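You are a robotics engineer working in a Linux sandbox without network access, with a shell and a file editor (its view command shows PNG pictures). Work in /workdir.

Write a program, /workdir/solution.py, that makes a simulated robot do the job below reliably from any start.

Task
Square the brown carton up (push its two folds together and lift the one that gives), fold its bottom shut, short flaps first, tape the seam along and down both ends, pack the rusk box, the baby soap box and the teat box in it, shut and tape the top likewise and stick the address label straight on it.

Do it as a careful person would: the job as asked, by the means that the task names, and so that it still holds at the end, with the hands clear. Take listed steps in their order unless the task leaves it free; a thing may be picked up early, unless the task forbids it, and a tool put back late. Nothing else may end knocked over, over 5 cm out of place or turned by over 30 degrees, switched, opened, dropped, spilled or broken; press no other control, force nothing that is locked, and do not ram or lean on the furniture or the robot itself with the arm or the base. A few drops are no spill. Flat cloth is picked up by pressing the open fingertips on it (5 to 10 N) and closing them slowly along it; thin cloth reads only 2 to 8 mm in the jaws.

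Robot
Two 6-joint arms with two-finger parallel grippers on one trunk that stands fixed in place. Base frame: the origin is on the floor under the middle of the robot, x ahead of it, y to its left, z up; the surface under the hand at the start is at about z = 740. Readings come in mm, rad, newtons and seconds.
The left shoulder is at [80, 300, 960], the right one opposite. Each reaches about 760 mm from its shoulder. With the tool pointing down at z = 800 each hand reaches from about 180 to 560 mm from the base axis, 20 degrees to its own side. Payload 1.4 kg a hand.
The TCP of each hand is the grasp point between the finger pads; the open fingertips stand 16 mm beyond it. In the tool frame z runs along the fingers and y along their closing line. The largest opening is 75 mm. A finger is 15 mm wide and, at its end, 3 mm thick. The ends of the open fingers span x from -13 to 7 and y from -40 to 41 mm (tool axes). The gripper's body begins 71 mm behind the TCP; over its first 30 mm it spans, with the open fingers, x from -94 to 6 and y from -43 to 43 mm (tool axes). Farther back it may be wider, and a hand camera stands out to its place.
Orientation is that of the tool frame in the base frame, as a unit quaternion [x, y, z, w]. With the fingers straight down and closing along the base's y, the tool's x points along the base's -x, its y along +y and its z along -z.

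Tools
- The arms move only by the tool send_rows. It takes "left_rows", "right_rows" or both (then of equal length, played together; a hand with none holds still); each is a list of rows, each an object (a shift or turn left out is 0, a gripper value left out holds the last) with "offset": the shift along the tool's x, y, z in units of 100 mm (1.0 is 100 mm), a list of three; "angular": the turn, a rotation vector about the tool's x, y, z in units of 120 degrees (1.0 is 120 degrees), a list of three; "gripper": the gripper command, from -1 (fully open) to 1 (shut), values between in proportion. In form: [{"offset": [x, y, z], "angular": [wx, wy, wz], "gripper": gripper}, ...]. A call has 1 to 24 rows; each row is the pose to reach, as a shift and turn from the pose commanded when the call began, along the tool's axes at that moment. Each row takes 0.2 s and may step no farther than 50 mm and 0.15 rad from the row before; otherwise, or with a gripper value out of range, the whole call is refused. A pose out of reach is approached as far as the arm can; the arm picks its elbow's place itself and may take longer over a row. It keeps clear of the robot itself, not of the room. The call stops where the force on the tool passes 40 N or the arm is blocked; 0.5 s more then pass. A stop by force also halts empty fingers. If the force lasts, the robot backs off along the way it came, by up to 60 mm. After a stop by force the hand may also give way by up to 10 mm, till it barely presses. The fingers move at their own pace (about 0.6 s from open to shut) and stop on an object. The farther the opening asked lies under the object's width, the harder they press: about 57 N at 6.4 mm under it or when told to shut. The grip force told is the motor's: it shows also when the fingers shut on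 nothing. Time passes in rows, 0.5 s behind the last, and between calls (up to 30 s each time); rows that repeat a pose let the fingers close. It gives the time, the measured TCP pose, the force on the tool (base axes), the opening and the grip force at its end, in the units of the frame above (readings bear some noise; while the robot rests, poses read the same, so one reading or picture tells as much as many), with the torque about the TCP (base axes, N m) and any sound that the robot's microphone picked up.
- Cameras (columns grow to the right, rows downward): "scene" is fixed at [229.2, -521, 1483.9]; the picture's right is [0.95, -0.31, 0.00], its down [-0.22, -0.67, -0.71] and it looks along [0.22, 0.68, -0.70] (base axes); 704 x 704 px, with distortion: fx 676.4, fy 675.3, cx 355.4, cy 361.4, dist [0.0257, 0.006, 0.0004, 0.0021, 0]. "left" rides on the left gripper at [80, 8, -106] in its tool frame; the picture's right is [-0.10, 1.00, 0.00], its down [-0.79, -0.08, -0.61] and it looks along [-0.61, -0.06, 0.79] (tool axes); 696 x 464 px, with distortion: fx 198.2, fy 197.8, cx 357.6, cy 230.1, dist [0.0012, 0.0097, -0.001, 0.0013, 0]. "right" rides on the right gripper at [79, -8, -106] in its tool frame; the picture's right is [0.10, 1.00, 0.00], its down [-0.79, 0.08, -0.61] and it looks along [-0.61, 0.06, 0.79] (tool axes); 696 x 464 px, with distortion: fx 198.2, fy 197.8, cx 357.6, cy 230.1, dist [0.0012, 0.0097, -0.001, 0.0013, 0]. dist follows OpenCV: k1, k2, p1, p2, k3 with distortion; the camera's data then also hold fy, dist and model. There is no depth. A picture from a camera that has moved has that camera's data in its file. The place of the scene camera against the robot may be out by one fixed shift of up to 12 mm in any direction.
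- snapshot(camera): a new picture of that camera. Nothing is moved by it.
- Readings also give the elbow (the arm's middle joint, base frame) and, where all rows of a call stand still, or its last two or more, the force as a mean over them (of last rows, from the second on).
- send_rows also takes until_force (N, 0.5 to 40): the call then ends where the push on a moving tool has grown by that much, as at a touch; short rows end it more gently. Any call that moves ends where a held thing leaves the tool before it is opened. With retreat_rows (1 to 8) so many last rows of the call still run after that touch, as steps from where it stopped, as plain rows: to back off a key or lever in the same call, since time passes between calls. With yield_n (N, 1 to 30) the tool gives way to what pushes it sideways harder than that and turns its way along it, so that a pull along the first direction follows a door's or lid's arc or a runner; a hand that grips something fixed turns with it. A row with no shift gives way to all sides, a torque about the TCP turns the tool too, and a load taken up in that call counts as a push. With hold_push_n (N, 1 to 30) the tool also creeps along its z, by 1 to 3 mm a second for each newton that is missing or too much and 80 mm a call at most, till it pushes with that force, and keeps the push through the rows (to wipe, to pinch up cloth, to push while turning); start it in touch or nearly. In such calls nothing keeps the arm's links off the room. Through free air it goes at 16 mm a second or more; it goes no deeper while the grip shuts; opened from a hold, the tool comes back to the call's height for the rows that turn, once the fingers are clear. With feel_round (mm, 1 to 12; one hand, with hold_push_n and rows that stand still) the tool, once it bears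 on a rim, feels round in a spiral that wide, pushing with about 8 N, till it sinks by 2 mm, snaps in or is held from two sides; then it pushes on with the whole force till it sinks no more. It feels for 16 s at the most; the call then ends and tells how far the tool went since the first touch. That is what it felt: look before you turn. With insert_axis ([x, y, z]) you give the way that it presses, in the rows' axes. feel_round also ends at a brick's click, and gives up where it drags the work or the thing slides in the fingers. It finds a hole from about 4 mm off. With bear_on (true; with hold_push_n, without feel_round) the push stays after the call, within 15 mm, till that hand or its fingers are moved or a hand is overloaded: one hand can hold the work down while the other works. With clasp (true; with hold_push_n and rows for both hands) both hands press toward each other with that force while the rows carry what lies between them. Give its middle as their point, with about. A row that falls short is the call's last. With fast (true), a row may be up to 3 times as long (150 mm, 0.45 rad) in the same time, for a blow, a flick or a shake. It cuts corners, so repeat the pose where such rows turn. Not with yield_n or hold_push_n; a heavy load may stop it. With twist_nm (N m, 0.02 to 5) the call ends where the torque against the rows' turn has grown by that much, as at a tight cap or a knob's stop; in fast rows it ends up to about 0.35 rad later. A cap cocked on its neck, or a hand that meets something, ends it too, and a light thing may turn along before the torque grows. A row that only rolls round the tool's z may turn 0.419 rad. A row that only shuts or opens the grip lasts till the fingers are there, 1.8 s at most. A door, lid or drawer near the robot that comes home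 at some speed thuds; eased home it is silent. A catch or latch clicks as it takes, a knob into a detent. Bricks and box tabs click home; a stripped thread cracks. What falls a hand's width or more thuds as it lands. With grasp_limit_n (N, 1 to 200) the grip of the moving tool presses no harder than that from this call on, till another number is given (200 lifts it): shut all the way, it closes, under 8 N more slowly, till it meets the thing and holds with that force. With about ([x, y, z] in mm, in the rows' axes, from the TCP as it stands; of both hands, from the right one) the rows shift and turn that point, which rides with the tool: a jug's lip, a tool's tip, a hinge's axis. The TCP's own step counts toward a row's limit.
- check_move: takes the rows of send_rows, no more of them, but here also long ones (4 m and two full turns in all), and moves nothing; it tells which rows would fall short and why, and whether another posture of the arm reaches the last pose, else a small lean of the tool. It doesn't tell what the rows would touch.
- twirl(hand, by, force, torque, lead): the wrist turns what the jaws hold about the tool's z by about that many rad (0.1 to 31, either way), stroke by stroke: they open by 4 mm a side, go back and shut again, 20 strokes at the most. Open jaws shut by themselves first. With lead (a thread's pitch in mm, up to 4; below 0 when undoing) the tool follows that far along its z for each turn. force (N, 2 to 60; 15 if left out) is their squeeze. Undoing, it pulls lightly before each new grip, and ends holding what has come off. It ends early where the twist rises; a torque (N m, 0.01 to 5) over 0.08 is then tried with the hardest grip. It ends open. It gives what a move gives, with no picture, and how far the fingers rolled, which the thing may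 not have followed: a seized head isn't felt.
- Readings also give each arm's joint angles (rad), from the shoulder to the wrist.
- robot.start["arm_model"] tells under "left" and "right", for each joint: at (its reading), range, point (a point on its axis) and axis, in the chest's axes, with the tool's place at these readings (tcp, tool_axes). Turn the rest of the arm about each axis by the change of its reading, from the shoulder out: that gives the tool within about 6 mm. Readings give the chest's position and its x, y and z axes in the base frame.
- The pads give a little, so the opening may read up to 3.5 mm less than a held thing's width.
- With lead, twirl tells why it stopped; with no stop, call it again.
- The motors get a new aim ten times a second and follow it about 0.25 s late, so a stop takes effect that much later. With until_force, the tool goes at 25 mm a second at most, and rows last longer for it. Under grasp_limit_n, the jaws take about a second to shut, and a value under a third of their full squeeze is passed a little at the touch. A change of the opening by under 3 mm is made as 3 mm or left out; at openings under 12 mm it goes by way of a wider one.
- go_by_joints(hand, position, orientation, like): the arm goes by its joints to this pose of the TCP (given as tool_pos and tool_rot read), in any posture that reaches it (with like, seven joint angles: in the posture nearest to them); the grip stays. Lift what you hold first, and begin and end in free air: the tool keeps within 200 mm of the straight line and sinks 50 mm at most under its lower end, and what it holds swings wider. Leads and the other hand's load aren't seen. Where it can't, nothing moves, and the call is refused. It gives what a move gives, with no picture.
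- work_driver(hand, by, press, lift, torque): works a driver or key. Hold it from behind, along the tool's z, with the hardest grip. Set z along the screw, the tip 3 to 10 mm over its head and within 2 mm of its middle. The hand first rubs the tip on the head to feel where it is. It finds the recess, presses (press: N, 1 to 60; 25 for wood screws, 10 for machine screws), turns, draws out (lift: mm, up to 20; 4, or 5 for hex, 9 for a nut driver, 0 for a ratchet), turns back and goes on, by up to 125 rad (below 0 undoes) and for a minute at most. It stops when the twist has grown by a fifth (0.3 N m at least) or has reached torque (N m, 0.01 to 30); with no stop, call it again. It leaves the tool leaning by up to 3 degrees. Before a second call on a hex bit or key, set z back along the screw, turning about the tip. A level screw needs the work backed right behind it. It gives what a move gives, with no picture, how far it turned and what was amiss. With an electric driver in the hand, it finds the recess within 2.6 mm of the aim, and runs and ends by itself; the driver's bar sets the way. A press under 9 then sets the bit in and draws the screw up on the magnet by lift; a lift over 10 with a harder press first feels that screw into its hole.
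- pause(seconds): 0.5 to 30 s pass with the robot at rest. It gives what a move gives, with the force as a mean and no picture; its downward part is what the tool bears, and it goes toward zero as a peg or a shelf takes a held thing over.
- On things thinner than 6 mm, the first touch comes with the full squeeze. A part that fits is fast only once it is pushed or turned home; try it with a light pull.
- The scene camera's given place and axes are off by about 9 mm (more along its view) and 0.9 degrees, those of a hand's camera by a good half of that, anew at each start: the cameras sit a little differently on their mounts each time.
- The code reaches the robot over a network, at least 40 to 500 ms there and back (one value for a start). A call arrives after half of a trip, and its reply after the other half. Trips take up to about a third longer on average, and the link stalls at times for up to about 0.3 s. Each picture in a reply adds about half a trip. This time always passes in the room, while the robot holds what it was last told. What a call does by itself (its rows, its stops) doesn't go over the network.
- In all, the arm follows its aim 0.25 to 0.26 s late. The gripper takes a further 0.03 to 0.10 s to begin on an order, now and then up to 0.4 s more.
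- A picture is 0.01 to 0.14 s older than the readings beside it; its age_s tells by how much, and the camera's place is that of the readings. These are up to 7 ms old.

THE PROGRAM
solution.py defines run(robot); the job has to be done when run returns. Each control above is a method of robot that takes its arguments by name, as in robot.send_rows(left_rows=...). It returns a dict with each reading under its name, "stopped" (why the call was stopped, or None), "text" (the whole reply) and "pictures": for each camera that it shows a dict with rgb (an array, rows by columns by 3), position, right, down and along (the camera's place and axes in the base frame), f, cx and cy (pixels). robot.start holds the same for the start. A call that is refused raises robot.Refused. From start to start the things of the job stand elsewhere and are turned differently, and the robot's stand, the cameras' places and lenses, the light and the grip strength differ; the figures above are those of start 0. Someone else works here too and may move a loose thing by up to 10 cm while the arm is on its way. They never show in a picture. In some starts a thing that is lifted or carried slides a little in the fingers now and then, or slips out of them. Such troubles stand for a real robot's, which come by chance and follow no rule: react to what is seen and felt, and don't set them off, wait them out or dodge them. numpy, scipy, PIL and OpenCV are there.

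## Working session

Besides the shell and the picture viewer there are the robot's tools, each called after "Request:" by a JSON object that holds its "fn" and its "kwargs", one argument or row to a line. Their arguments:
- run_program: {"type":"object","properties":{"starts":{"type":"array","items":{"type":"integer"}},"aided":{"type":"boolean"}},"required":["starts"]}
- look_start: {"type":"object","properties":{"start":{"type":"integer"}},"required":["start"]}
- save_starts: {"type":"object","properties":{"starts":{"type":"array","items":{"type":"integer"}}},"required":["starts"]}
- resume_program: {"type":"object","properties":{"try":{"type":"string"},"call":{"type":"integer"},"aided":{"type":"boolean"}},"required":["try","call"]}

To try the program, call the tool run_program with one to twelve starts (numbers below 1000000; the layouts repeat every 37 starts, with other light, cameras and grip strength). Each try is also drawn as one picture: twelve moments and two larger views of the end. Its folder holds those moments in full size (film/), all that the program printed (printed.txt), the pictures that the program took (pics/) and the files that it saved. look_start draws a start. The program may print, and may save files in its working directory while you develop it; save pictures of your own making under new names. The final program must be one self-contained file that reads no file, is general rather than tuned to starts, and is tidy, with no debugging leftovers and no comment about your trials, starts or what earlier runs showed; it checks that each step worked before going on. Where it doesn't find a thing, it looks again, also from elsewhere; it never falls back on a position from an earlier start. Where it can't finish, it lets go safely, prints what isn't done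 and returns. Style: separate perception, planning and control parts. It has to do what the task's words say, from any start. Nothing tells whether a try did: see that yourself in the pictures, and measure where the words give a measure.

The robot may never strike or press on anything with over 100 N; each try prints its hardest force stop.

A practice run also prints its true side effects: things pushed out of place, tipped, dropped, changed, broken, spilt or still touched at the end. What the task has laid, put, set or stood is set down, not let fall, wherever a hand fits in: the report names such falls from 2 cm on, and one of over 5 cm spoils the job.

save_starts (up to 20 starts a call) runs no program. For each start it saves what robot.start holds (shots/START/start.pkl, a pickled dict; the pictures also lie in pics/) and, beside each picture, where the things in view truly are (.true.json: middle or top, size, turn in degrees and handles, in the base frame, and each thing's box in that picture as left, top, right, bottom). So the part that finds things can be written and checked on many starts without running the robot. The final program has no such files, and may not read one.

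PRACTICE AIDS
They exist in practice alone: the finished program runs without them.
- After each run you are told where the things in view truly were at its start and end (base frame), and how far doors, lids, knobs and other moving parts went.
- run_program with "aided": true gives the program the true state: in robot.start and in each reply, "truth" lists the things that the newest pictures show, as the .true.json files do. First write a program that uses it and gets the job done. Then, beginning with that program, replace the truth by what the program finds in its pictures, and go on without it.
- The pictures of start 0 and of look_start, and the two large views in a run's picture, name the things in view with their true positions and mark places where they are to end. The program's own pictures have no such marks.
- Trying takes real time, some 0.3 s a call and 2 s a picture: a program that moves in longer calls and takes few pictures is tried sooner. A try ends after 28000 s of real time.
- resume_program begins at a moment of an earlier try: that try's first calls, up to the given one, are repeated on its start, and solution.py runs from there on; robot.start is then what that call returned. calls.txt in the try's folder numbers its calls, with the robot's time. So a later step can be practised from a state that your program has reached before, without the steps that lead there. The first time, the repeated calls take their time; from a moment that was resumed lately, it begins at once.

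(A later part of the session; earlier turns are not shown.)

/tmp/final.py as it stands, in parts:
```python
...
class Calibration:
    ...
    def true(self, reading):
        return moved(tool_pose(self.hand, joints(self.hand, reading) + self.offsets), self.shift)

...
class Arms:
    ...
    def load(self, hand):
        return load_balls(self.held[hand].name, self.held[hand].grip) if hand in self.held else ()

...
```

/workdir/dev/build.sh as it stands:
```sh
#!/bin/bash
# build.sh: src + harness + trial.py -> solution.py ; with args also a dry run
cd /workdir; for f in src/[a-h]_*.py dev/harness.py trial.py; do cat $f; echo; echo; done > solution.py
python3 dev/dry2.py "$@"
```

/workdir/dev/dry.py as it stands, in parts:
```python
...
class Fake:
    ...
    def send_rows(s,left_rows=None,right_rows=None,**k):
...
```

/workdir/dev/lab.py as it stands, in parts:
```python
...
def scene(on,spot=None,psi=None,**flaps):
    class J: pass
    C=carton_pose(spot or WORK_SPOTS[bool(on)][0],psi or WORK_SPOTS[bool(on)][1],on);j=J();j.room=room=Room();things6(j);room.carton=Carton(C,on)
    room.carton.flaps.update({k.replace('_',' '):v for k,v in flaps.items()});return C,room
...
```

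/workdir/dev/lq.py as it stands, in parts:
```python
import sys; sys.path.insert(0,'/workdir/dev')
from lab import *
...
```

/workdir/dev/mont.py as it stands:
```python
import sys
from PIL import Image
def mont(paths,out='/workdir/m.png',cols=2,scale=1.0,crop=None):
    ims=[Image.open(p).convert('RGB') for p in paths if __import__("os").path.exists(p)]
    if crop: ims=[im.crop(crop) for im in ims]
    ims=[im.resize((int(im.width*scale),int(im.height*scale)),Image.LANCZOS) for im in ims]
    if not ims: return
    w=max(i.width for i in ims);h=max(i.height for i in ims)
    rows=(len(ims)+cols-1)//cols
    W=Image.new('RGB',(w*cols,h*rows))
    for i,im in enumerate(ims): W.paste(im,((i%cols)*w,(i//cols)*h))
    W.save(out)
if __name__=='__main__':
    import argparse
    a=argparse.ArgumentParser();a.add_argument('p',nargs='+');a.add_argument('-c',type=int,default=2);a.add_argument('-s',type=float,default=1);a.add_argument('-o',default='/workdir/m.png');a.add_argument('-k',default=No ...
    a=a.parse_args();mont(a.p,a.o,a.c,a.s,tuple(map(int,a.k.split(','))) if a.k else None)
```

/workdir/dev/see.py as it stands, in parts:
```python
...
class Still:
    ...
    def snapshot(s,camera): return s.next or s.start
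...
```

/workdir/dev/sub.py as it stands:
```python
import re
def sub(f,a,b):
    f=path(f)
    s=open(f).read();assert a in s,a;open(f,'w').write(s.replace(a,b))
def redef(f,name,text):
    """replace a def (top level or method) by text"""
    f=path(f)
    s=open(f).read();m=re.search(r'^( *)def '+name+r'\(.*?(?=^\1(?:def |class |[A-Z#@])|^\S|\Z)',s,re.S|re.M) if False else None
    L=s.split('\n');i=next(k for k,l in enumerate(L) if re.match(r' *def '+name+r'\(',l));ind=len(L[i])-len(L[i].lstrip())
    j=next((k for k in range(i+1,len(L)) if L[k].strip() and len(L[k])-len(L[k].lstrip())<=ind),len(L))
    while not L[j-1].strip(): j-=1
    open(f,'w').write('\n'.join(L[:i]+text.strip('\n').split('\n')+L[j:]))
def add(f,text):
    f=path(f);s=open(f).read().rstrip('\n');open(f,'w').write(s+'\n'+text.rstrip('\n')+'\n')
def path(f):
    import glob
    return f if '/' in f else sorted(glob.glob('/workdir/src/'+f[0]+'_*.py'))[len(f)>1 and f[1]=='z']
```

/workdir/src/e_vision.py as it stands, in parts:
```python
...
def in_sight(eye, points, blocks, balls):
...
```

```bash
cd /workdir; grep -n "^def \|^class \|    def " src/e_vision.py | cut -c1-130; cat dev/sq.py | cut -c1-220; cat runs/103_start22215/pics/017_right.json | tr -d ' \n' | cut -c1-600
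```

```text
3:class View:
6:    def __init__(self, picture, calibration, reading, balls, target):
15:    def nudged(self, change):
20:    def pixels(self, points):
29:    def shows(self, points, blocks):
36:    def sample(self, image, pixels):
39:    def edge_profiles(self, ends, reach):
51:def in_sight(eye, points, blocks, balls):
67:def edges_of(blocks):
72:def pieces_of(lines, counts):
80:def fit_round(view, shape, screens, root, state, scatter):
86:    def projected(s):
117:def fit(view, shape, screens, doubt, scatter):
127:def grain(image):
135:def tinted(tone, tint, brightness):
141:def likely_places(view, top, outline, tint, screens, span, turns, cell=3.0):
146:    def response(layer, pattern):
177:def tape_probes(line, normal):
182:def tape_cover(view, C, line, normal, screens=()):
197:def rigid_shape(name, T):
199:    def shape(change):
211:def carton_shape(carton):
213:    def shape(change):
250:class Eyes:
253:    def __init__(self, arms):
259:    def distrust(self, name, spread):
264:    def view(self, hand, target):
273:    def pose_of(self, name):
276:    def shape(self, name):
279:    def extent(self, name):
284:    def screens(self, name):
290:    def places(self, view, name, span, turn):
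306:    def match(self, view, name, span=0, turn=0, scatter=1.0):
308:        def merit(change, _, quality, leap):
330:    def sight(self, views, name, span=0, turn=0, scatter=1.0):
345:    def viewpoints(self, hand, points, name, normal):
347:        def worth(T):
366:    def views(self, hand, points, name, count, here=False, normal=Z):
381:    def find(self, name, hand, spread=LOOSE, here=False):
392:    def tell_apart(self, states):
394:        def quality(state):
404:    def is_in_place(self, name, hand, spread=LOOSE):
412:    def looks_white(self, name, hand):
419:    def gun_hub(self):
427:    def sees_tape(self, hand, line, normal):
435:    def discover(self, views, name):
446:    def learn(self, views, names):
452:    def survey(self, count):
"""sq.py SCALE: replay recorded surveys with a spoilt first guess of the calibration"""
import os; os.environ['OMP_NUM_THREADS']=os.environ['OPENBLAS_NUM_THREADS']='1'
from see import *
import re,sys
from multiprocessing import Pool
cv2.setNumThreads(1); np.set_printoptions(suppress=True,precision=1,linewidth=200)
def load(run):
    d='/workdir/runs/'+run; num=lambda f:int(re.findall(r'(\d+)[^/]*$',f)[0])
    sts=sorted(glob.glob(d+'/st/*.pkl'),key=num); log=open(d+'/log.txt').read()
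    calls=sorted({int(os.path.basename(f).split('_')[0]) for f in glob.glob(d+'/v/*_gun*.pkl')})
    V=[replay(run,c,'gun')[1] for c in (calls[:15] if '27' not in run else [4,6,9,12,14,33,36,39,41,44,17,20,22]+calls[8:10])]
    st=pickle.load(open(sts[-1],'rb'))['errors']
    if '27' in run: st['right']=np.array([.5,.5,.9,5.6,1.6,-1.9,1.5,0,0,1.7,-1,10.2,-.8,.2,0])
    return V,st
def one(a):
    run,seed,scale=a; V,true=load(run); e=eyes_at(0); rng=np.random.default_rng(seed); D={}
    for h in HANDS:
        D[h]=rng.normal(size=15)*Calibration.SPREAD*np.r_[[scale]*6,[1]*9] if seed else -true[h]
        e.arms.calibration[h]=Calibration(h,true[h]+D[h])
    it=iter(V); e.views=lambda hand,p,n,count,**k:[v for v,_ in zip([next(it,None) for _ in range(count)],range(9)) if v]
    e.arms.park=lambda h:None; t=time.process_time()
    try:
        res=''
        try: e.survey(1)
        except Trouble: it=iter(V); e.survey(1)
    except (Trouble,ValueError) as x: res=str(x)
    T={k:t_ for v in V for k,t_ in v.truth.items()}
    m=[np.hypot(*miss(e,n,T)[:2]) for n in THINGS if (n in e.room.things or n=='carton' and e.room.carton) and miss(e,n,T) is not None]
    j=[abs(np.r_[(d:=e.arms.calibration[h].errors-true[h])[1:4].sum(),d[4:6]]).max() for h in HANDS]
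    bad=res or max(m)>12 or max(j)>1.5
    return bad,max(m),max(j),time.process_time()-t,f"{run} {seed} L{D['left'][3:6]} R{D['right'][3:6]} miss{np.round(m)} j{np.array(j)} {res}"
if __name__=='__main__':
    runs=['096_start27']+[os.path.basename(r) for r in sorted(glob.glob('/workdir/runs/09[456]_start*')) if not re.search('096_start(1|14|17|27)$|094_start(1|15|18)$',r)]
    jobs=[(r,i and i+100*int((sys.argv+['0'])[2]),float(sys.argv[1])) for i,r in enumerate(runs)]
    R=Pool(2).map(one,jobs,1)
    for r in R:
        if r[0]: print(r[-1])
    print('bad',sum(bool(r[0]) for r in R),'of',len(R),'median',np.median([r[1:4] for r in R],0))
{"position":[154.5,-548.3,1065.7],"right":[-0.8041,0.5754,0.1494],"down":[0.5888,0.7369,0.3321],"along":[0.081,0.3551,-0.9314],"f":198.2,"cx":357.6,"cy":230.1,"fy":197.8,"dist":[0.0012,0.0097,-0.001,0.0013,0],"model":"radial","age_s":0.017}
```

```bash
cd /workdir; sed -n '3,66p;80,176p;284,380p' src/e_vision.py
```

```text
class View:
    """A hand camera's picture of a target point, with the balls that cover the robot, in the camera's frame."""

    def __init__(self, picture, calibration, reading, balls, target):
        self.rgb, self.hand, self.reading, self.target = picture["rgb"], calibration.hand, reading, target
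        self.tone = cv2.GaussianBlur(np.log(self.rgb.astype(np.float32) + 20), (0, 0), 0.7)
        self.given = pose(picture["position"], frame(picture["along"], picture["right"]))
        self.camera = calibration.camera(reading, self.given)
        self.centres, self.radii = app(inv(self.camera), balls[0]), balls[1]
        self.focal, self.middle = (picture["f"], picture.get("fy", picture["f"])), (picture["cx"], picture["cy"])
        self.distortion = picture.get("dist", np.zeros(5))

    def nudged(self, change):
        other = copy.copy(self)
        other.camera = nudged(self.camera, change)
        return other

    def pixels(self, points):
        x, y, depth = np.moveaxis(app(inv(self.camera), points), -1, 0)
        x, y = np.clip([x, y] / np.maximum(depth, 0.001), -3, 3)
        k1, k2, p1, p2, k3 = self.distortion
        r = x * x + y * y
        radial = 1 + r * (k1 + r * (k2 + r * k3))
        bent = [x * radial + 2 * p1 * x * y + p2 * (r + 2 * x * x), y * radial + p1 * (r + 2 * y * y) + 2 * p2 * x * y]
        return np.stack(bent, -1) * self.focal + self.middle

    def shows(self, points, blocks):
        """Which points are in the picture and behind neither the robot nor these blocks."""
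        pixels = self.pixels(points)
        seen = ((pixels > 6) & (pixels < np.subtract(self.rgb.shape[1::-1], 7))).all(1)
        seen[seen] = in_sight(self.camera[:3, 3], points[seen], blocks, (app(self.camera, self.centres), self.radii))
        return seen

    def sample(self, image, pixels):
        return cv2.remap(image, pixels.astype(np.float32), None, cv2.INTER_LINEAR, borderMode=cv2.BORDER_REPLICATE)

    def edge_profiles(self, ends, reach):
        """For pieces of line (pixels): their normals, and how clear an edge runs along each at each sideways offset."""
        normals = unit(ends[:, 1] - ends[:, 0]) @ [[0, 1], [-1, 0]]
        spots = np.linspace(ends[:, 0], ends[:, 1], 15, axis=1)[:, 1::2]
        pixels = spots[:, :, None] + normals[:, None, None] * np.arange(-reach - 1, reach + 1.1, 0.5)[:, None]
        tones = self.sample(self.tone, pixels.reshape(len(ends), -1, 2)).reshape(*pixels.shape[:3], 3).mean(1)
        steps = tones[:, 4:] - tones[:, :-4]
        steps = np.hypot(steps.mean(-1), 2 * steps.std(-1))
        peaks = steps >= cv2.dilate(steps, np.ones((1, 5)))
        return normals, peaks * steps ** 2 / (steps ** 2 + (0.02 + cv2.blur(steps, (25, 1))) ** 2)


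def in_sight(eye, points, blocks, balls):
    centres, radii = balls[0][0] - eye, balls[1]
    along = unit(points - eye) @ centres.T
    nearest = np.clip(along, 0, np.linalg.norm(points - eye, axis=1)[:, None])
    seen = ((centres ** 2).sum(1) + nearest * (nearest - 2 * along) > radii ** 2).all(1)
    for T, half in blocks:
        start, rays = app(inv(T), eye), (points - eye) @ T[:3, :3] + 1e-9
        inner = np.maximum(half - 0.6, 0.01) * np.sign(rays)
        seen &= np.maximum(((-inner - start) / rays).max(1), 0) >= np.minimum(((inner - start) / rays).min(1), 1)
    return seen


CUBE = np.array([(x, y, z) for x in (-1, 1) for y in (-1, 1) for z in (-1, 1)])
CUBE_EDGES = np.array([(a, b) for a in CUBE for b in CUBE if (a <= b).all() and (b - a).sum() == 2])


def fit_round(view, shape, screens, root, state, scatter):
    """One search for the state that lays a shape's lines on the picture's edges.

    root @ state gives the shape's numbers and, last, the camera's six; a priori the state is standard normal.
    The search starts from states strewn by 'scatter'.  It tells the best, its information matrix and its quality.
    """
    def projected(s):
        return view.nudged(root[-6:] @ s).pixels(pieces_of(shape(root[:-6] @ s)[0], counts))

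    lines, blocks = shape(root[:-6] @ state)
    counts = 1 + (np.linalg.norm(lines[:, 1] - lines[:, 0], axis=1) / 16).astype(int)
    ends = projected(state)
    lengths = np.linalg.norm(ends[:, 1] - ends[:, 0], axis=1)
    used = view.nudged(root[-6:] @ state).shows(pieces_of(lines, counts).mean(1), blocks + screens) & (lengths > 1)
    if used.sum() < 8:
        return state, np.eye(len(state)), 0.0
    shifts = np.stack([(projected(state + step) - ends)[used].mean(1) * 100 for step in np.eye(len(state)) / 100], -1)
    reach = int(8 + min(2.5 * scatter * np.median(np.linalg.norm(shifts, axis=-1)), 50))
    normals, edges = view.edge_profiles(ends[used], reach)
    slopes, worth = (shifts * normals[..., None]).sum(1), np.minimum(lengths[used] / 8, 1)
    rows, grid = np.arange(len(edges)), np.arange(-reach, reach + 0.1, 0.5)
    moves = np.random.default_rng(0).normal(size=(6 * reach - 47, len(state))) * scatter
    moves[0] = 0
    for width in np.geomspace(1 + reach / 10, 1, 10):
        kernel = np.exp(-((grid[:, None] - grid) / width) ** 2 / 2)
        mass = edges @ kernel + 1e-9
        at = np.clip(np.rint(2 * (moves @ slopes.T + reach)), 0, len(grid) - 1).astype(int)
        weights = (mass / (mass + 0.3))[rows, at] * worth / width ** 2 / 2
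        information = (slopes.T * weights[:, None]) @ slopes + np.eye(len(state))
        pulls = (weights * (edges * grid @ kernel / mass)[rows, at]) @ slopes - state
        moves = np.linalg.solve(information, pulls[..., None])[..., 0]
    beyond_chance = mass - cv2.blur(mass, (25, 1))
    support = beyond_chance[rows, at] @ worth - ((state + moves) ** 2).sum(1) / 6
    best = support.argmax()
    return state + moves[best], information[best], support[best] / (worth.sum() + 2)


def fit(view, shape, screens, doubt, scatter):
    """The numbers that lay a shape (a function of them, giving lines and blocks) on the picture, their covariance and quality."""
    values, vectors = np.linalg.eigh(doubt)
    root = (vectors * np.sqrt(np.abs(values)))[:, values > 1e-6]
    state = np.zeros(root.shape[1])
    for share in (1, 0.3, 0, 0):
        state, information, quality = fit_round(view, shape, screens, root, state, share * scatter)
    return root @ state, root @ np.linalg.solve(information, root.T), quality


def grain(image):
    """How clear an edge there is at each pixel, split by its direction into two signed parts."""
    dy, dx = np.gradient(np.atleast_3d(image), axis=(0, 1))
    power = (dx * dx + dy * dy).sum(-1)
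    scale = power + cv2.blur(power, (11, 11)) + 0.0003
    return [cv2.GaussianBlur(part.sum(-1) / scale, (0, 0), 1) for part in (dx * dx - dy * dy, 2 * dx * dy)]


def tinted(tone, tint, brightness):
    hue, saturation, value = cv2.split(cv2.cvtColor(np.exp(tone) - 19, cv2.COLOR_RGB2HSV))
    (mid_hue, hue_range), (pale, strong), dim = tint
    return (abs(wrap(hue - mid_hue)) < hue_range) & (pale <= saturation) & (saturation < strong) & (value > dim * brightness)


def likely_places(view, top, outline, tint, screens, span, turns, cell=3.0):
    """Shifts and turns of a level outline, last known at the pose top, that lay it on edges and on its own colour.

    A thing without a tint is as brown as the table, so for it the edges between browns count most.
    """
    def response(layer, pattern):
        return cv2.filter2D(layer.astype(np.float32), -1, pattern / np.maximum(pattern, 0).sum())[rim:-rim, rim:-rim]

    rim = int(np.linalg.norm(np.vstack(outline), axis=1).max() / cell) + 10
    ticks = np.arange(-span - rim * cell, span + rim * cell, cell)
    shifts = np.stack(np.meshgrid(ticks, ticks, 0.0), -1)[:, :, 0] + (view.target - top[:3, 3]) * (1, 1, 0)
    ground = top[:3, 3] + shifts
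    seen = view.shows(ground.reshape(-1, 3), screens).reshape(ground.shape[:2])
    tone = view.sample(view.tone, view.pixels(ground))
    coloured = seen & tinted(tone, tint or BROWN, np.percentile(view.rgb.max(-1), 70))
    weight = 1 if tint else 0.25 + (cv2.blur(coloured.astype(np.float32), (11, 11)) > 0.75)
    layers = [part * seen * weight for part in grain(tone)]
    scores = []
    for turn in turns:
        mask = np.zeros((2 * rim + 1,) * 2, np.float32)
        for polygon in outline:
            corners = rim + (polygon @ (rot(Z, turn) @ top[:3, :3]).T)[:, :2] / cell
            cv2.fillPoly(mask, [np.rint(16 * corners).astype(np.int32)], 1, shift=4)
        mask = cv2.GaussianBlur(mask, (0, 0), 0.8)
        edges = sum(cv2.filter2D(layer.astype(np.float32), -1, pattern) for layer, pattern in zip(layers, grain(mask)))
        if tint:
            colour = np.maximum(response(coloured, mask - cv2.GaussianBlur(mask, (0, 0), 6)) - 0.15, 0) * (response(seen, mask) > 0.75)
        else:
            colour = response(coloured, mask) > 0.5
        scores.append(edges[rim:-rim, rim:-rim] * colour)
    scores = np.array(scores)
    peaks = np.argwhere((scores == maximum_filter(scores, (3, 9, 9))) & (scores > max(0.4 * scores.max(), 0)))
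    best = sorted(peaks, key=lambda at: -scores[tuple(at)])
    return [np.r_[shifts[rim + row, rim + column], 0, 0, turns[i]] for i, row, column in best]


    def screens(self, name):
        """The blocks that may hide a thing."""
        others = [other for other in (*GOODS, "gun", "feeder", "stand") if other != {"label": "feeder"}.get(name, name)]
        carton = self.room.carton.panels() if self.room.carton and name != "carton" else []
        return carton + [self.room.things[other] for other in others if other in self.room.things]

    def places(self, view, name, span, turn):
        """Changes that take a thing to where the picture seems to show it."""
        if name == "gun":
            top, outline = raised(self.pose_of(name), 18), GUN_BLUE
        else:
            corners = self.shape(name)(np.zeros(11))[0].reshape(-1, 3)
            corners = corners[corners[:, 2] > corners[:, 2].max() - 12]
            middle, size, yaw = cv2.minAreaRect(corners[:, :2].astype(np.float32))
            top, outline = pose((*middle, np.percentile(corners[:, 2], 75)), rot(Z, yaw)), [rectangle(0, *size)]
        turns = np.arange(-turn, turn + 1, 5 if name == "carton" or turn < 10 else 10)
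        leaps = likely_places(view, top, outline, TINTS.get(name), self.screens(name), span, turns)
        if name == "carton" and self.room.carton.skew > 80:
            others = np.array([self.pose_of(other)[:3, 3] for other in TINTS if other in self.room.things])
            return [leap for leap in leaps if Obstacles({name: block(nudged(top, leap), (*size, 200))})(others).min() > 0][:9]
        return leaps[:5]

    def match(self, view, name, span=0, turn=0, scatter=1.0):
        """Fits a thing to a picture, searching so far round its target; tells the quality, the changes and the doubt left."""
        def merit(change, _, quality, leap):
            if name == "carton" and self.room.carton.taped:
                C = nudged(self.pose_of(name), leap[:6] + change[:6])
                quality += sum(worth * tape_cover(view.nudged(change[-6:]), C, *line[1:]) for line, worth in zip(TAPE_LINES, TAPE_WORTH))
            return quality - LEAP_COST * leap.any()

        calibration, slot, shape = self.arms.calibration[view.hand], self.slots[name], self.shape(name)
        view.camera = calibration.camera(view.reading, view.given)
        effect = np.zeros((len(slot) + 6, len(self.doubt)))
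        effect[:-6, slot] = np.eye(len(slot))
        effect[-6:, self.slots[view.hand]] = np.transpose([
            10 * change_from(view.camera, calibration.nudged(step).camera(view.reading, view.given)) for step in np.eye(15) / 10])
        prior = effect @ self.doubt @ effect.T + np.diag(np.r_[np.zeros(len(slot)), CAMERA_NOISE ** 2])
        leaps = [np.pad(leap, (0, len(slot) - 6)) for leap in [np.zeros(6)] + (self.places(view, name, span, turn) if span else [])]
        fits = [(*fit(view, lambda change: shape(leap + change), self.screens(name), prior, scatter), leap) for leap in leaps]
        change, posterior, quality, leap = max(fits, key=lambda found: merit(*found))
        sight_note(self, view, name, fits)
        gain = self.doubt @ effect.T @ np.linalg.pinv(prior, 1e-9, hermitian=True)
        changes = gain @ change
        changes[slot] += leap
        return quality - LEAP_COST * leap.any(), changes, self.doubt - gain @ (prior - posterior) @ gain.T

    def sight(self, views, name, span=0, turn=0, scatter=1.0):
        """Searches pictures for a thing, so far round their targets, and learns from the best fit; tells if it was seen."""
        quality, changes, doubt = max((self.match(view, name, span, turn, scatter) for view in views), key=lambda found: found[0])
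        if quality < GOOD_FIT[name]:
            return False
        self.doubt = doubt
        for other, slot in self.slots.items():
            if other in HANDS:
                self.arms.recalibrate(other, self.arms.calibration[other].nudged(changes[slot]))
            elif other == "carton" and self.room.carton:
                vars(self.room.carton).update(vars(self.room.carton.nudged(changes[slot])))
            elif other in self.room.things:
                self.room.place(other, nudged(self.pose_of(other), changes[slot]))
        return True

    def viewpoints(self, hand, points, name, normal):
        """Free and reachable poses from which the hand's camera sees these points well, good and near ones first."""
        def worth(T):
            x, y, z = (app(inv(T), points) - CAMERA_PLACE).T
            eye = app(T, CAMERA_PLACE)
            free = (x < 0.12 * z) & (-x < 0.55 * z + np.minimum(abs(y), 0.5 * z)) & (abs(y) < 1.1 * z)
            return (free * in_sight(eye, points, screens, clearance.other_arm) * (unit(eye - points) @ normal)).mean()

        arms, middle = self.arms, points.mean(0)
        clearance, screens = arms.clearance(hand), self.screens(name)
        least = 190 + 0.7 * np.linalg.norm(points - middle, axis=1).max()
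        turns = [aimed(tilt, yaw, roll) for tilt in (6, 20, 34, 48) for yaw in range(-150, 181, 30) for roll in range(-160, 161, 40)]
        for further in ((0, 80), (-40, 40), (-80, -60, -20)):
            poses = [put(middle, R, CAMERA_PLACE + LINE_OF_SIGHT * (least + more)) for R in turns for more in further]
            poses = [(worth(T), T) for T in poses if is_easy(hand, T) and (clearance(joints(hand, T)) > clearance.wanted).all()]
            enough = max([0.2] + [0.85 * value for value, _ in poses])
            poses = [(stride(hand, T, arms.aim[hand]) / 4000 - value, T) for value, T in poses if value > enough]
            if len(poses) > 1:
                break
        return [T for _, T in sorted(poses, key=lambda rated: rated[0])]

    def views(self, hand, points, name, count, here=False, normal=Z):
        """Pictures of these points: the first from near by, each further one from as different a posture as there is."""
        used, middle = [], middle_of(points)
        if here:
            yield self.view(hand, middle)
        poses = self.viewpoints(hand, points, name, normal)
        for _ in poses[:count]:
            used.append(max(poses, key=lambda T: min([stride(hand, T, U) for U in used], default=0)))
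            try:
                self.arms.travel(hand, used[-1], jaws=0)
            except Trouble:
                if hand in self.arms.held:
                    raise
            yield self.view(hand, middle)
```

```bash
cd /workdir; python3 - <<'E'
import sys; sys.path.insert(0,'/workdir/dev')
from sub import *
sub('e','''def in_sight(eye, points, blocks, balls):
''','''def in_sight(eye, points, blocks, balls):
    """Which points no block or ball hides; many points are taken in portions, to spare memory."""
    if len(points) > 2000:
        return np.concatenate([in_sight(eye, portion, blocks, balls) for portion in np.array_split(points, 2)])
''')
E
dev/build.sh >/dev/null 2>&1; python3 /tmp/mem.py; tail -42 runs/103_start25916/calls.txt | tr '\n' ';'; ls runs/103_start25916/pics/*.png | tail -20 | xargs -n1 basename | tr '\n' ' '; ls runs/103_start25916/film; grep -n "LABEL_GRIP =" -B2 -A14 src/f_poses.py; sed -n '/def find/,/def gun_hub/p' src/e_vision.py
```

```text
before 83
(np.False_, np.float64(4.59280905681631), np.float64(0.3266114173315213), 19.796862316, '096_start33 0 L[3.1 2.2 0.7] R[-1.3 -1.9  1.5] miss[2. 1. 3. 5. 4. 0.] j[0.3 0.3] ')
after 194
462 862.4 s snapshot;463 864.2 s send_rows;464 864.3 s snapshot;465 870.1 s send_rows;466 870.2 s snapshot;467 875.1 s send_rows;468 875.2 s snapshot;469 876.9 s send_rows;470 878.1 s send_rows;471 880.8 s send_rows;472 884.4 s send_rows;473 884.5 s snapshot;474 887.3 s send_rows;475 887.4 s snapshot;476 893.1 s send_rows;477 894.1 s send_rows;478 894.2 s snapshot;479 896.1 s send_rows;480 896.2 s snapshot;481 902.2 s send_rows;482 902.3 s snapshot;483 907.4 s send_rows;484 907.5 s snapshot;485 909.1 s send_rows;486 910.4 s send_rows;487 913.0 s send_rows;488 916.6 s send_rows;489 916.7 s snapshot;490 919.6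 s send_rows;491 919.7 s snapshot;492 925.5 s send_rows;493 926.5 s send_rows;494 926.6 s snapshot;495 928.5 s send_rows;496 928.6 s snapshot;497 934.4 s send_rows;498 934.5 s snapshot;499 939.8 s send_rows;500 939.9 s snapshot;501 941.5 s send_rows;502 942.8 s send_rows;503 945.6 s send_rows;491_left.png 494_left.png 503_left.png 505_left.png 508_left.png 511_left.png 513_left.png 515_left.png 520_left.png 522_left.png 525_left.png 527_left.png 529_left.png 531_left.png 537_left.png 539_left.png 542_left.png 544_left.png 546_left.png 548_left.png 00_0s.png
01_44s.png
02_98s.png
03_128s.png
04_174s.png
05_222s.png
06_312s.png
07_387s.png
08_480s.png
09_597s.png
10_821s.png
11_946s.png
207-
208-
209:LABEL_GRIP = put((-41, 0, 0), aimed(60, 0, 90))
210-LABEL_SPOT = pose((0, -30, TOP + 0.5))
211-
212-
213-def peeling_way(L):
214-    return [L @ pose(shift) @ LABEL_GRIP for shift in ((-30, 0, 5), (-60, 0, 40), (-70, 0, 130))]
215-
216-
217-def label_hold(S, height):
218-    """The held end of the label at this height over its spot S, while its free end rests on the carton."""
219-    return S @ pose((98 - np.sqrt(97 ** 2 - min(height, 62) ** 2), 0, height)) @ LABEL_GRIP
220-
221-
222-def label_dab(S, x, height=0):
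223-    return S @ put((x, 0, height), aimed(32, 135), (7, 0, 16))
    def find(self, name, hand, spread=LOOSE, here=False):
        """Looks round a thing's last place, from several sides till a picture bears out where it is; tells its pose."""
        for view in self.views(hand, self.extent(name), name, 5, here):
            before = self.pose_of(name)
            self.distrust(name, spread)
            seen = self.sight([view], name, 140, MOST_TURN.get(name, 30))
            self.distrust(name, ())
            if seen and near(before, self.pose_of(name), 22, 0.2):
                return self.pose_of(name)
        raise Trouble(f"the {name} is not to be seen")

    def tell_apart(self, states):
        """Takes the carton to be in that one of these states (pose, skew) which best fits a few pictures."""
        def quality(state):
            carton.pose, carton.skew = state
            return sum(self.match(view, "carton", 160, 40)[0] for view in views)

        carton, views = self.room.carton, list(self.views(LEFT, self.extent("carton"), "carton", 3))
        self.distrust("carton", LYING)
        log('apart', [round(100 * quality(state)) for state in states])
        carton.pose, carton.skew = max(states, key=quality)
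        self.find("carton", LEFT, LYING if abs(carton.skew) > 5 else SHUT)

    def is_in_place(self, name, hand, spread=LOOSE):
        """Tells from one picture, taken where the hand is, whether a thing is still where it was found."""
        self.distrust(name, spread)
        quality, changes, _ = self.match(self.view(hand, middle_of(self.extent(name))), name, 120, 5)
        self.distrust(name, ())
        place_note(self, name, hand, quality, changes[self.slots[name]])
        return DRY or quality > GOOD_FIT[name] and np.linalg.norm(changes[self.slots[name]][:2]) < 10

    def looks_white(self, name, hand):
        """Tells from one picture, taken where the hand is, whether a label's place is lighter than its surroundings."""
        view = self.view(hand, self.pose_of(name)[:3, 3])
        points = app(self.pose_of(name), LATTICE * SIZES[name] / 3)
        log('white', np.median(view.sample(view.tone, view.pixels(points[None]))) - np.median(view.tone))
        return np.median(view.sample(view.tone, view.pixels(points[None]))) > np.median(view.tone) - 0.05

    def gun_hub(self):
```

```bash
cd /workdir; sed -n '436,460p' runs/103_start25916/calls.txt | tr '\n' ';'; P=runs/103_start25916/pics; ls $P/4[89]*.png | xargs -n1 basename | tr '\n' ' '; python3 dev/mont.py $P/491_left.png $P/494_left.png $P/503_left.png $P/505_left.png runs/102_start108/pics/499_left.png runs/102_start108/pics/502_left.png -c 2 -s 0.8
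```

```text
436 817.7 s send_rows;437 817.8 s snapshot;438 820.7 s send_rows;439 820.8 s snapshot;440 823.1 s send_rows;441 827.1 s send_rows;442 827.2 s snapshot;443 830.9 s send_rows;444 834.6 s send_rows;445 834.7 s snapshot;446 836.0 s send_rows;447 837.6 s send_rows;448 837.7 s snapshot;449 839.0 s send_rows;450 840.2 s send_rows;451 842.4 s send_rows;452 843.2 s go_by_joints;453 844.0 s send_rows;454 844.9 s go_by_joints;455 848.5 s send_rows;456 852.1 s send_rows;457 852.2 s snapshot;458 855.3 s send_rows;459 855.4 s snapshot;460 861.2 s send_rows;482_left.png 485_left.png 488_right.png 491_left.png 494_left.png 
```

View /workdir/m.png

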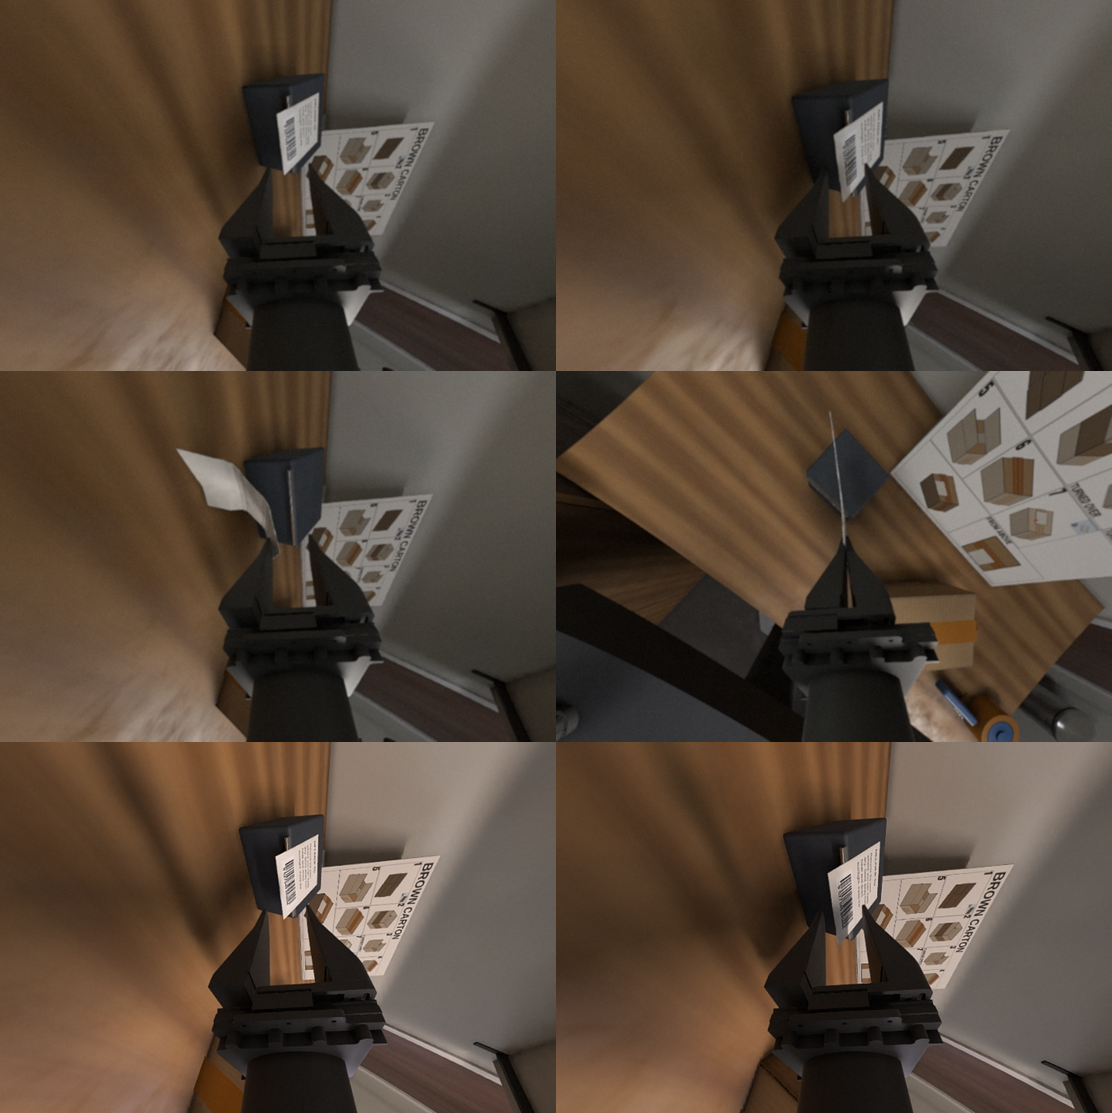

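```bash
cd /workdir; grep -n "FEEDER\b.*=\|\"label\":\|\"feeder\"" src/c_room.py | cut -c1-200; grep -h "take_label" runs/100*/log.txt | grep -v cart | cut -c1-80 | head -24; python3 - <<'E'
import json,glob
for t in json.load(open('shots/34/pics/000_scene.true.json')) if isinstance(json.load(open('shots/34/pics/000_scene.true.json')),list) else json.load(open('shots/34/pics/000_scene.true.json')).get('things',[]):
    if 'label' in str(t.get('name')): print(t)
E
cat > solution.py <<'E'
import numpy as np
from scipy.spatial.transform import Rotation
def run(robot):
    def show(tag,r):
        print(tag,np.round(r['left_tool_pos'],1),np.round(r['left_contact_force']),r['left_width'],r['stopped'],[ (t.get('centre') or t.get('middle')) for t in r.get('truth',[]) if isinstance(t,dict) and t.get('name')=='address label'])
    r=robot.snapshot(camera='left'); show('start',r)
    R=Rotation.from_quat(r['left_tool_rot']).as_matrix()
    show('shut',robot.send_rows(left_rows=[{'gripper':1}],grasp_limit_n=200))
    robot.snapshot(camera='left'); robot.snapshot(camera='scene')
    for i in range(6):
        show('pull',robot.send_rows(left_rows=[{'offset':(R.T@[-.075,0,.0125]).tolist()}]))
        if i%2: show('',robot.snapshot(camera='left'))
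E
```

```text
8:SIZES = {**GOODS, "gun": (307, 125, 58), "label": (114, 76, 0.2), "stuck label": (114, 76, 0.2)}
9:FEEDER = (118, 120, 75)
14:    if name == "label":
116:        if name == "label":
117:            self.things["feeder"] = block(T @ pose((26, 0, -38)), FEEDER)
127:            self.place(name, raised(F, FEEDER[2] if name == "label" else SIZES[name][2] / 2))
132:        for part in (name, "feeder") if name == "label" else (name,):
@532 take_label l labe [46,46,45,10] [-5,5,0]0 
@535 glance take_label l labe [48,48] [0,-1] [-5,5,0]0
@469 take_label l labe [51,50,7] [-7,1,0]1 
@472 glance take_label l labe [48,49,9] [0,2] [-7,1,0]1
@461 take_label l labe [54,54,52,7] [-4,0,0]0 
@464 glance take_label l labe [52,52] [0,2] [-4,0,0]0
@512 take_label l labe [53,53,53,28] [-5,0,0]0 
@515 glance take_label l labe [53,53] [1,1] [-5,0,0]0
@475 take_label l labe [47,46,8] [-3,1,0]0 
@477 glance take_label l labe [48,48] [1,2] [-3,1,0]0
@491 take_label l labe [51,51,7] [-5,1,0]0 
@494 glance take_label l labe [50,49] [1,1] [-5,1,0]0
@467 take_label l labe [47,47] [-6,1,0]0 
@470 glance take_label l labe [46,47] [1,2] [-6,1,0]0
@471 take_label l labe [51,50,9,18,4,24] [-7,2,0]0 
@474 glance take_label l labe [50,7,48] [1,1] [-7,2,0]0
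{'name': 'address label', 'centre': [620.0, 240.0, 815.0], 'size': [76.0, 114.0, 0.0], 'yaw': -90.0, 'tilt': 0, 'foot_top_z': [814.0, 816.0], 'box': [311, 258, 403, 303]}
{'name': 'label feeder', 'centre': [646.0, 240.0, 777.0], 'size': [120.0, 118.0, 75.0], 'yaw': -90.0, 'tilt': 0, 'foot_top_z': [740.0, 815.0], 'box': [322, 248, 425, 344]}
```

Request:
{"fn": "resume_program", "kwargs": {
  "try": "103_start25916",
  "call": 448,
  "aided": true
}}

```text
start 25916: the program crashed; ended at 838 s after 1 calls; force stops 0; side effects: none; picture: runs/104_start25916/film.png
truly, at the start (base frame, mm): brown carton middle [436.0, 5.0, 742.0], turned -90.0 degrees; rusk box middle [318.0, 225.0, 760.0], turned -104.0 degrees; brown carton inside top [391.0, 5.0, 818.0], turned -90.0 degrees; baby soap box middle [441.0, 220.0, 756.0], turned -90.0 degrees; teat box middle [392.0, 394.0, 760.0], turned -53.0 degrees; address label middle [570.0, 240.0, 815.0], turned -90.0 degrees; brown carton front bottom flap middle [347.0, 5.0, 742.0], turned to 0.0 degrees (shut 90.0, open 0.0); brown carton left bottom flap middle [351.0, 40.0, 748.0], turned to 0.0 degrees (shut 90.0, open 0.0); brown carton back bottom flap middle [347.0, -145.0, 751.0], turned to 0.0 degrees (shut 90.0, open 0.0); brown carton left wall middle [436.0, 40.0, 748.0], turned to 2.0 degrees (shut 90.0, open 0.0); brown carton back wall middle [436.0, -145.0, 751.0], turned to 178.0 degrees (shut 90.0, open 0.0); brown carton front top flap middle [525.0, 5.0, 742.0], turned to 0.0 degrees (shut 90.0, open 0.0); brown carton left top flap middle [521.0, 40.0, 748.0], turned to 0.0 degrees (shut 90.0, open 0.0); brown carton back top flap middle [525.0, -145.0, 751.0], turned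 to 0.0 degrees (shut 90.0, open 0.0); label feeder middle [596.0, 240.0, 777.0], turned -90.0 degrees
truly, at the end (base frame, mm): brown carton middle [414.0, -129.0, 792.0], turned 132.0 degrees; address label middle [570.0, 240.0, 815.0], turned -90.0 degrees; label feeder middle [596.0, 240.0, 777.0], turned -90.0 degrees; blue tape gun middle [398.0, -440.0, 769.0], turned -96.0 degrees; brown carton right wall middle [396.0, 6.0, 792.0], turned to 88.9 degrees (shut 90.0, open 0.0); brown carton back wall middle [527.0, -25.0, 792.0], turned to 91.1 degrees (shut 90.0, open 0.0); brown carton right top flap middle [422.0, -22.0, 839.0], turned to 90.0 degrees (shut 90.0, open 0.0); brown carton back top flap middle [499.0, -50.0, 843.0], turned to 90.3 degrees (shut 90.0, open 0.0); brown carton front top flap middle [443.0, -104.0, 843.0], turned to 90.3 degrees (shut 90.0, open 0.0); brown carton left top flap middle [519.0, -132.0, 839.0], turned to 90.0 degrees (shut 90.0, open 0.0); brown carton left wall middle [545.0, -160.0, 792.0], turned to 88.9 degrees (shut 90.0, open 0.0); brown carton front bottom flap middle [443.0, -104.0, 742.0], turned to 90.0 degrees (shut 90.0, open 0.0); carton leaflet middle [795.0, -29.0, 873.0], turned -91.0 degrees
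truly, parts that move: brown carton front bottom flap turns from 90 (shut) to 0 (open) degrees: 0 at the start, -0.4 to 90.3 on the way, 90 at the end; brown carton left bottom flap turns from 90 (shut) to 0 (open) degrees: 0 at the start, -8.6 to 156.9 on the way, 89.7 at the end; brown carton back bottom flap turns from 90 (shut) to 0 (open) degrees: 0 at the start, -1.7 to 90.3 on the way, 90 at the end; brown carton left wall turns from 90 (shut) to 0 (open) degrees: 2 at the start, 2 to 135 on the way, 88.9 at the end; brown carton back wall turns from 90 (shut) to 0 (open) degrees: 178 at the start, 45 to 178 on the way, 91.1 at the end; brown carton front top flap turns from 90 (shut) to 0 (open) degrees: 0 at the start, -3.9 to 90.3 on the way, 90.3 at the end; brown carton left top flap turns from 90 (shut) to 0 (open) degrees: 0 at the start, -2.4 to 90 on the way, 90 at the end; brown carton back top flap turns from 90 (shut) to 0 (open) degrees: 0 at the start, -0.5 to 90.3 on the way, 90.3 at the end
Traceback (most recent call last):
  File "solution.py", line 6, in run
    r=robot.snapshot(camera='left'); show('start',r)
                                     ~~~~^^^^^^^^^^^
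  File "solution.py", line 5, in show
    print(tag,np.round(r['left_tool_pos'],1),np.round(r['left_contact_force']),r['left_width'],r['stopped'],[ (t.get('centre') or t.get('middle')) for t in r.get('truth',[]) if isinstance(t,dict) and t.get('name')=='address label'])
                       ~^^^^^^^^^^^^^^^^^
KeyError: 'left_tool_pos'
```

```bash
cd /workdir; sed -i "s/r=robot.snapshot(camera='left'); show('start',r)/r=robot.pause(seconds=0.5); show('start',r)/; s/if i%2: show('',robot.snapshot(camera='left'))/if i%2: robot.snapshot(camera='left')/" solution.py; grep -n "def aimed" -A4 src/*.py; grep -n "def put" -A3 src/*.py
```

```text
src/a_geometry.py:135:def aimed(tilt, yaw, roll=0.0):
src/a_geometry.py-136-    """Fingers tilted from straight down toward yaw, then rolled about themselves."""
src/a_geometry.py-137-    z = -Z * cosd(tilt) + toward(yaw) * sind(tilt)
src/a_geometry.py-138-    return rot(z, roll) @ frame(z, -toward(yaw) * cosd(tilt) - Z * sind(tilt))
src/a_geometry.py-139-
src/a_geometry.py:121:def put(point, R, at=FINGERTIP):
src/a_geometry.py-122-    """The tool pose with rotation R that brings the tool's point 'at' to 'point'."""
src/a_geometry.py-123-    return pose(np.asarray(point, float) - R @ np.asarray(at, float), R)
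src/a_geometry.py-124-
```

Request:
{"fn": "resume_program", "kwargs": {
  "try": "103_start25916",
  "call": 448
}}

```text
start 25916: the program ran to its end; ended at 846 s after 13 calls; force stops 0; side effects: parcel label is still touched; picture: runs/105_start25916/film.png
truly, at the start (base frame, mm): brown carton middle [436.0, 5.0, 742.0], turned -90.0 degrees; rusk box middle [318.0, 225.0, 760.0], turned -104.0 degrees; brown carton inside top [391.0, 5.0, 818.0], turned -90.0 degrees; baby soap box middle [441.0, 220.0, 756.0], turned -90.0 degrees; teat box middle [392.0, 394.0, 760.0], turned -53.0 degrees; address label middle [570.0, 240.0, 815.0], turned -90.0 degrees; brown carton front bottom flap middle [347.0, 5.0, 742.0], turned to 0.0 degrees (shut 90.0, open 0.0); brown carton left bottom flap middle [351.0, 40.0, 748.0], turned to 0.0 degrees (shut 90.0, open 0.0); brown carton back bottom flap middle [347.0, -145.0, 751.0], turned to 0.0 degrees (shut 90.0, open 0.0); brown carton left wall middle [436.0, 40.0, 748.0], turned to 2.0 degrees (shut 90.0, open 0.0); brown carton back wall middle [436.0, -145.0, 751.0], turned to 178.0 degrees (shut 90.0, open 0.0); brown carton front top flap middle [525.0, 5.0, 742.0], turned to 0.0 degrees (shut 90.0, open 0.0); brown carton left top flap middle [521.0, 40.0, 748.0], turned to 0.0 degrees (shut 90.0, open 0.0); brown carton back top flap middle [525.0, -145.0, 751.0], turned to 0.0 degrees (shut 90.0, open 0.0); label feeder middle [596.0, 240.0, 777.0], turned -90.0 degrees
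truly, at the end (base frame, mm): brown carton middle [414.0, -129.0, 792.0], turned 132.0 degrees; address label middle [525.0, 240.0, 818.0], turned -91.0 degrees; label feeder middle [596.0, 240.0, 777.0], turned -90.0 degrees; blue tape gun middle [398.0, -440.0, 769.0], turned -96.0 degrees; brown carton right wall middle [396.0, 6.0, 792.0], turned to 88.9 degrees (shut 90.0, open 0.0); brown carton right top flap middle [422.0, -22.0, 839.0], turned to 90.0 degrees (shut 90.0, open 0.0); brown carton back wall middle [527.0, -25.0, 792.0], turned to 91.1 degrees (shut 90.0, open 0.0); brown carton back top flap middle [499.0, -50.0, 843.0], turned to 90.3 degrees (shut 90.0, open 0.0); brown carton front top flap middle [443.0, -104.0, 843.0], turned to 90.3 degrees (shut 90.0, open 0.0); brown carton left top flap middle [519.0, -132.0, 839.0], turned to 90.0 degrees (shut 90.0, open 0.0); brown carton left wall middle [545.0, -160.0, 792.0], turned to 88.9 degrees (shut 90.0, open 0.0); brown carton front bottom flap middle [443.0, -104.0, 742.0], turned to 90.0 degrees (shut 90.0, open 0.0); carton leaflet middle [795.0, -29.0, 873.0], turned -91.0 degrees
truly, parts that move: brown carton front bottom flap turns from 90 (shut) to 0 (open) degrees: 0 at the start, 0 to 90 on the way, 90 at the end; brown carton left bottom flap turns from 90 (shut) to 0 (open) degrees: 0 at the start, 0 to 0 on the way, 0 at the end; brown carton back bottom flap turns from 90 (shut) to 0 (open) degrees: 0 at the start, 0 to 90 on the way, 90 at the end; brown carton left wall turns from 90 (shut) to 0 (open) degrees: 2 at the start, 2 to 88.9 on the way, 88.9 at the end; brown carton back wall turns from 90 (shut) to 0 (open) degrees: 178 at the start, 91.1 to 178 on the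 way, 91.1 at the end; brown carton front top flap turns from 90 (shut) to 0 (open) degrees: 0 at the start, 0 to 90.3 on the way, 90.3 at the end; brown carton left top flap turns from 90 (shut) to 0 (open) degrees: 0 at the start, 0 to 90 on the way, 90 at the end; brown carton back top flap turns from 90 (shut) to 0 (open) degrees: 0 at the start, 0 to 90.3 on the way, 90.3 at the end
start [506.8 239.  830. ] [-3.  0.  2.] 36.0 None []
shut [512.  237.7 839.9] [-4.  1.  6.] 0.2 None []
pull [505.1 238.1 840.3] [ 4. -2. -2.] 0.2 None []
pull [498.7 237.4 840.9] [ 4.  0. -2.] 0.1 None []
pull [488.2 237.1 837.5] [ 3.  0. -2.] 0.1 None []
pull [480.6 236.6 836. ] [ 3. -1. -4.] 0.1 None []
pull [472.  238.  837.1] [ 3.  0. -4.] 0.1 None []
pull [464.2 237.4 837.1] [ 4. -0. -5.] 0.1 None []
```

```bash
cd /workdir; ls runs/105_start25916/pics/*.png | xargs -n1 basename | tr '\n' ' '; python3 - <<'E'
import cv2,glob,numpy as np
P=sorted(glob.glob('runs/105_start25916/pics/*left.png')); S=sorted(glob.glob('runs/105_start25916/pics/*scene.png'))
g=lambda im:(255*(im/255.)**0.55).astype(np.uint8)
ims=[cv2.resize(g(cv2.imread(p)[110:270,300:420]),None,fx=3,fy=3,interpolation=cv2.INTER_CUBIC) for p in ['runs/103_start25916/pics/494_left.png']+P[-4:-2]+P[-1:]]
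cv2.imwrite('m.png',np.hstack(ims))
E
```

```text
496_left.png 499_left.png 500_scene.png 503_left.png 506_left.png 509_left.png 
```

View /workdir/m.png

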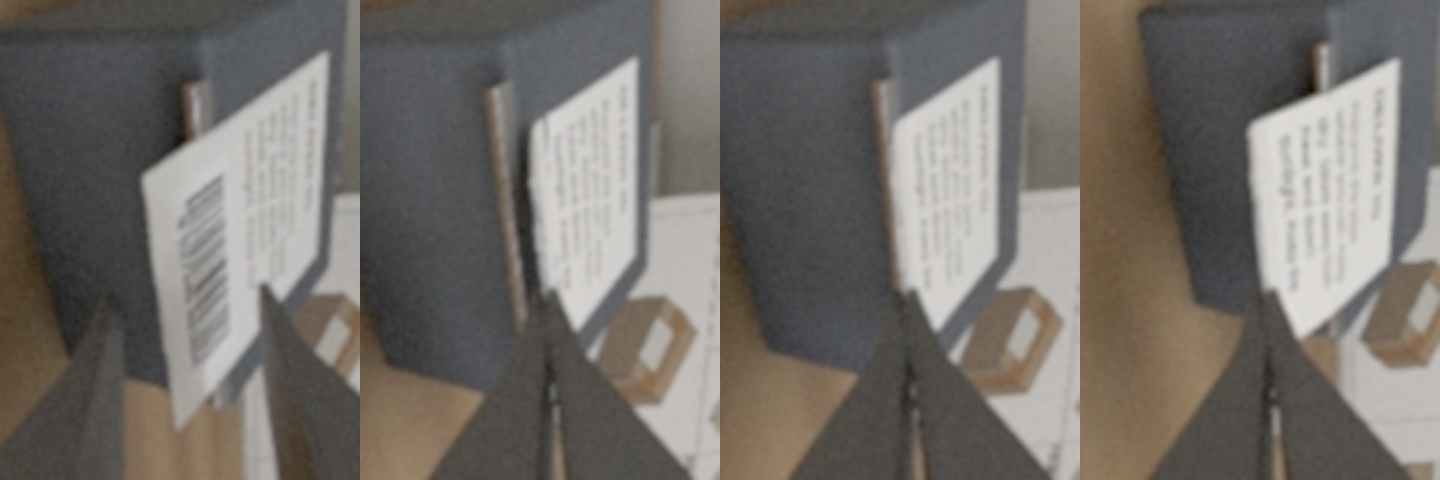

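```bash
cd /workdir; python3 - <<'E'
s=open('solution.py').read()
s=s.replace("    show('shut'","    robot.send_rows(left_rows=[{'offset':(R.T@[-.15,0,.05]).tolist()}]); show('back',robot.send_rows(left_rows=[{'offset':(R.T@[.09,0,-.05]).tolist()}]))\n    show('shut'")
s+="    robot.send_rows(left_rows=[{'offset':(R.T@[-.03*k,0,.12*k]).tolist()} for k in range(1,10)]); robot.snapshot(camera='scene')\n"
open('solution.py','w').write(s)
E
python3 - <<'E'
import pickle,glob,sys
sys.path.insert(0,'/workdir/dev')
f=sorted(glob.glob('/workdir/runs/100_start24/st/*.pkl'))
print(len(f),f[:3]); print(pickle.load(open(f[0],'rb')).keys())
E
```

```text
521 ['/workdir/runs/100_start24/st/0.pkl', '/workdir/runs/100_start24/st/1.pkl', '/workdir/runs/100_start24/st/10.pkl']
dict_keys(['job', 'things', 'carton', 'aim', 'bias', 'held', 'command', 'errors', 'doubt'])
```

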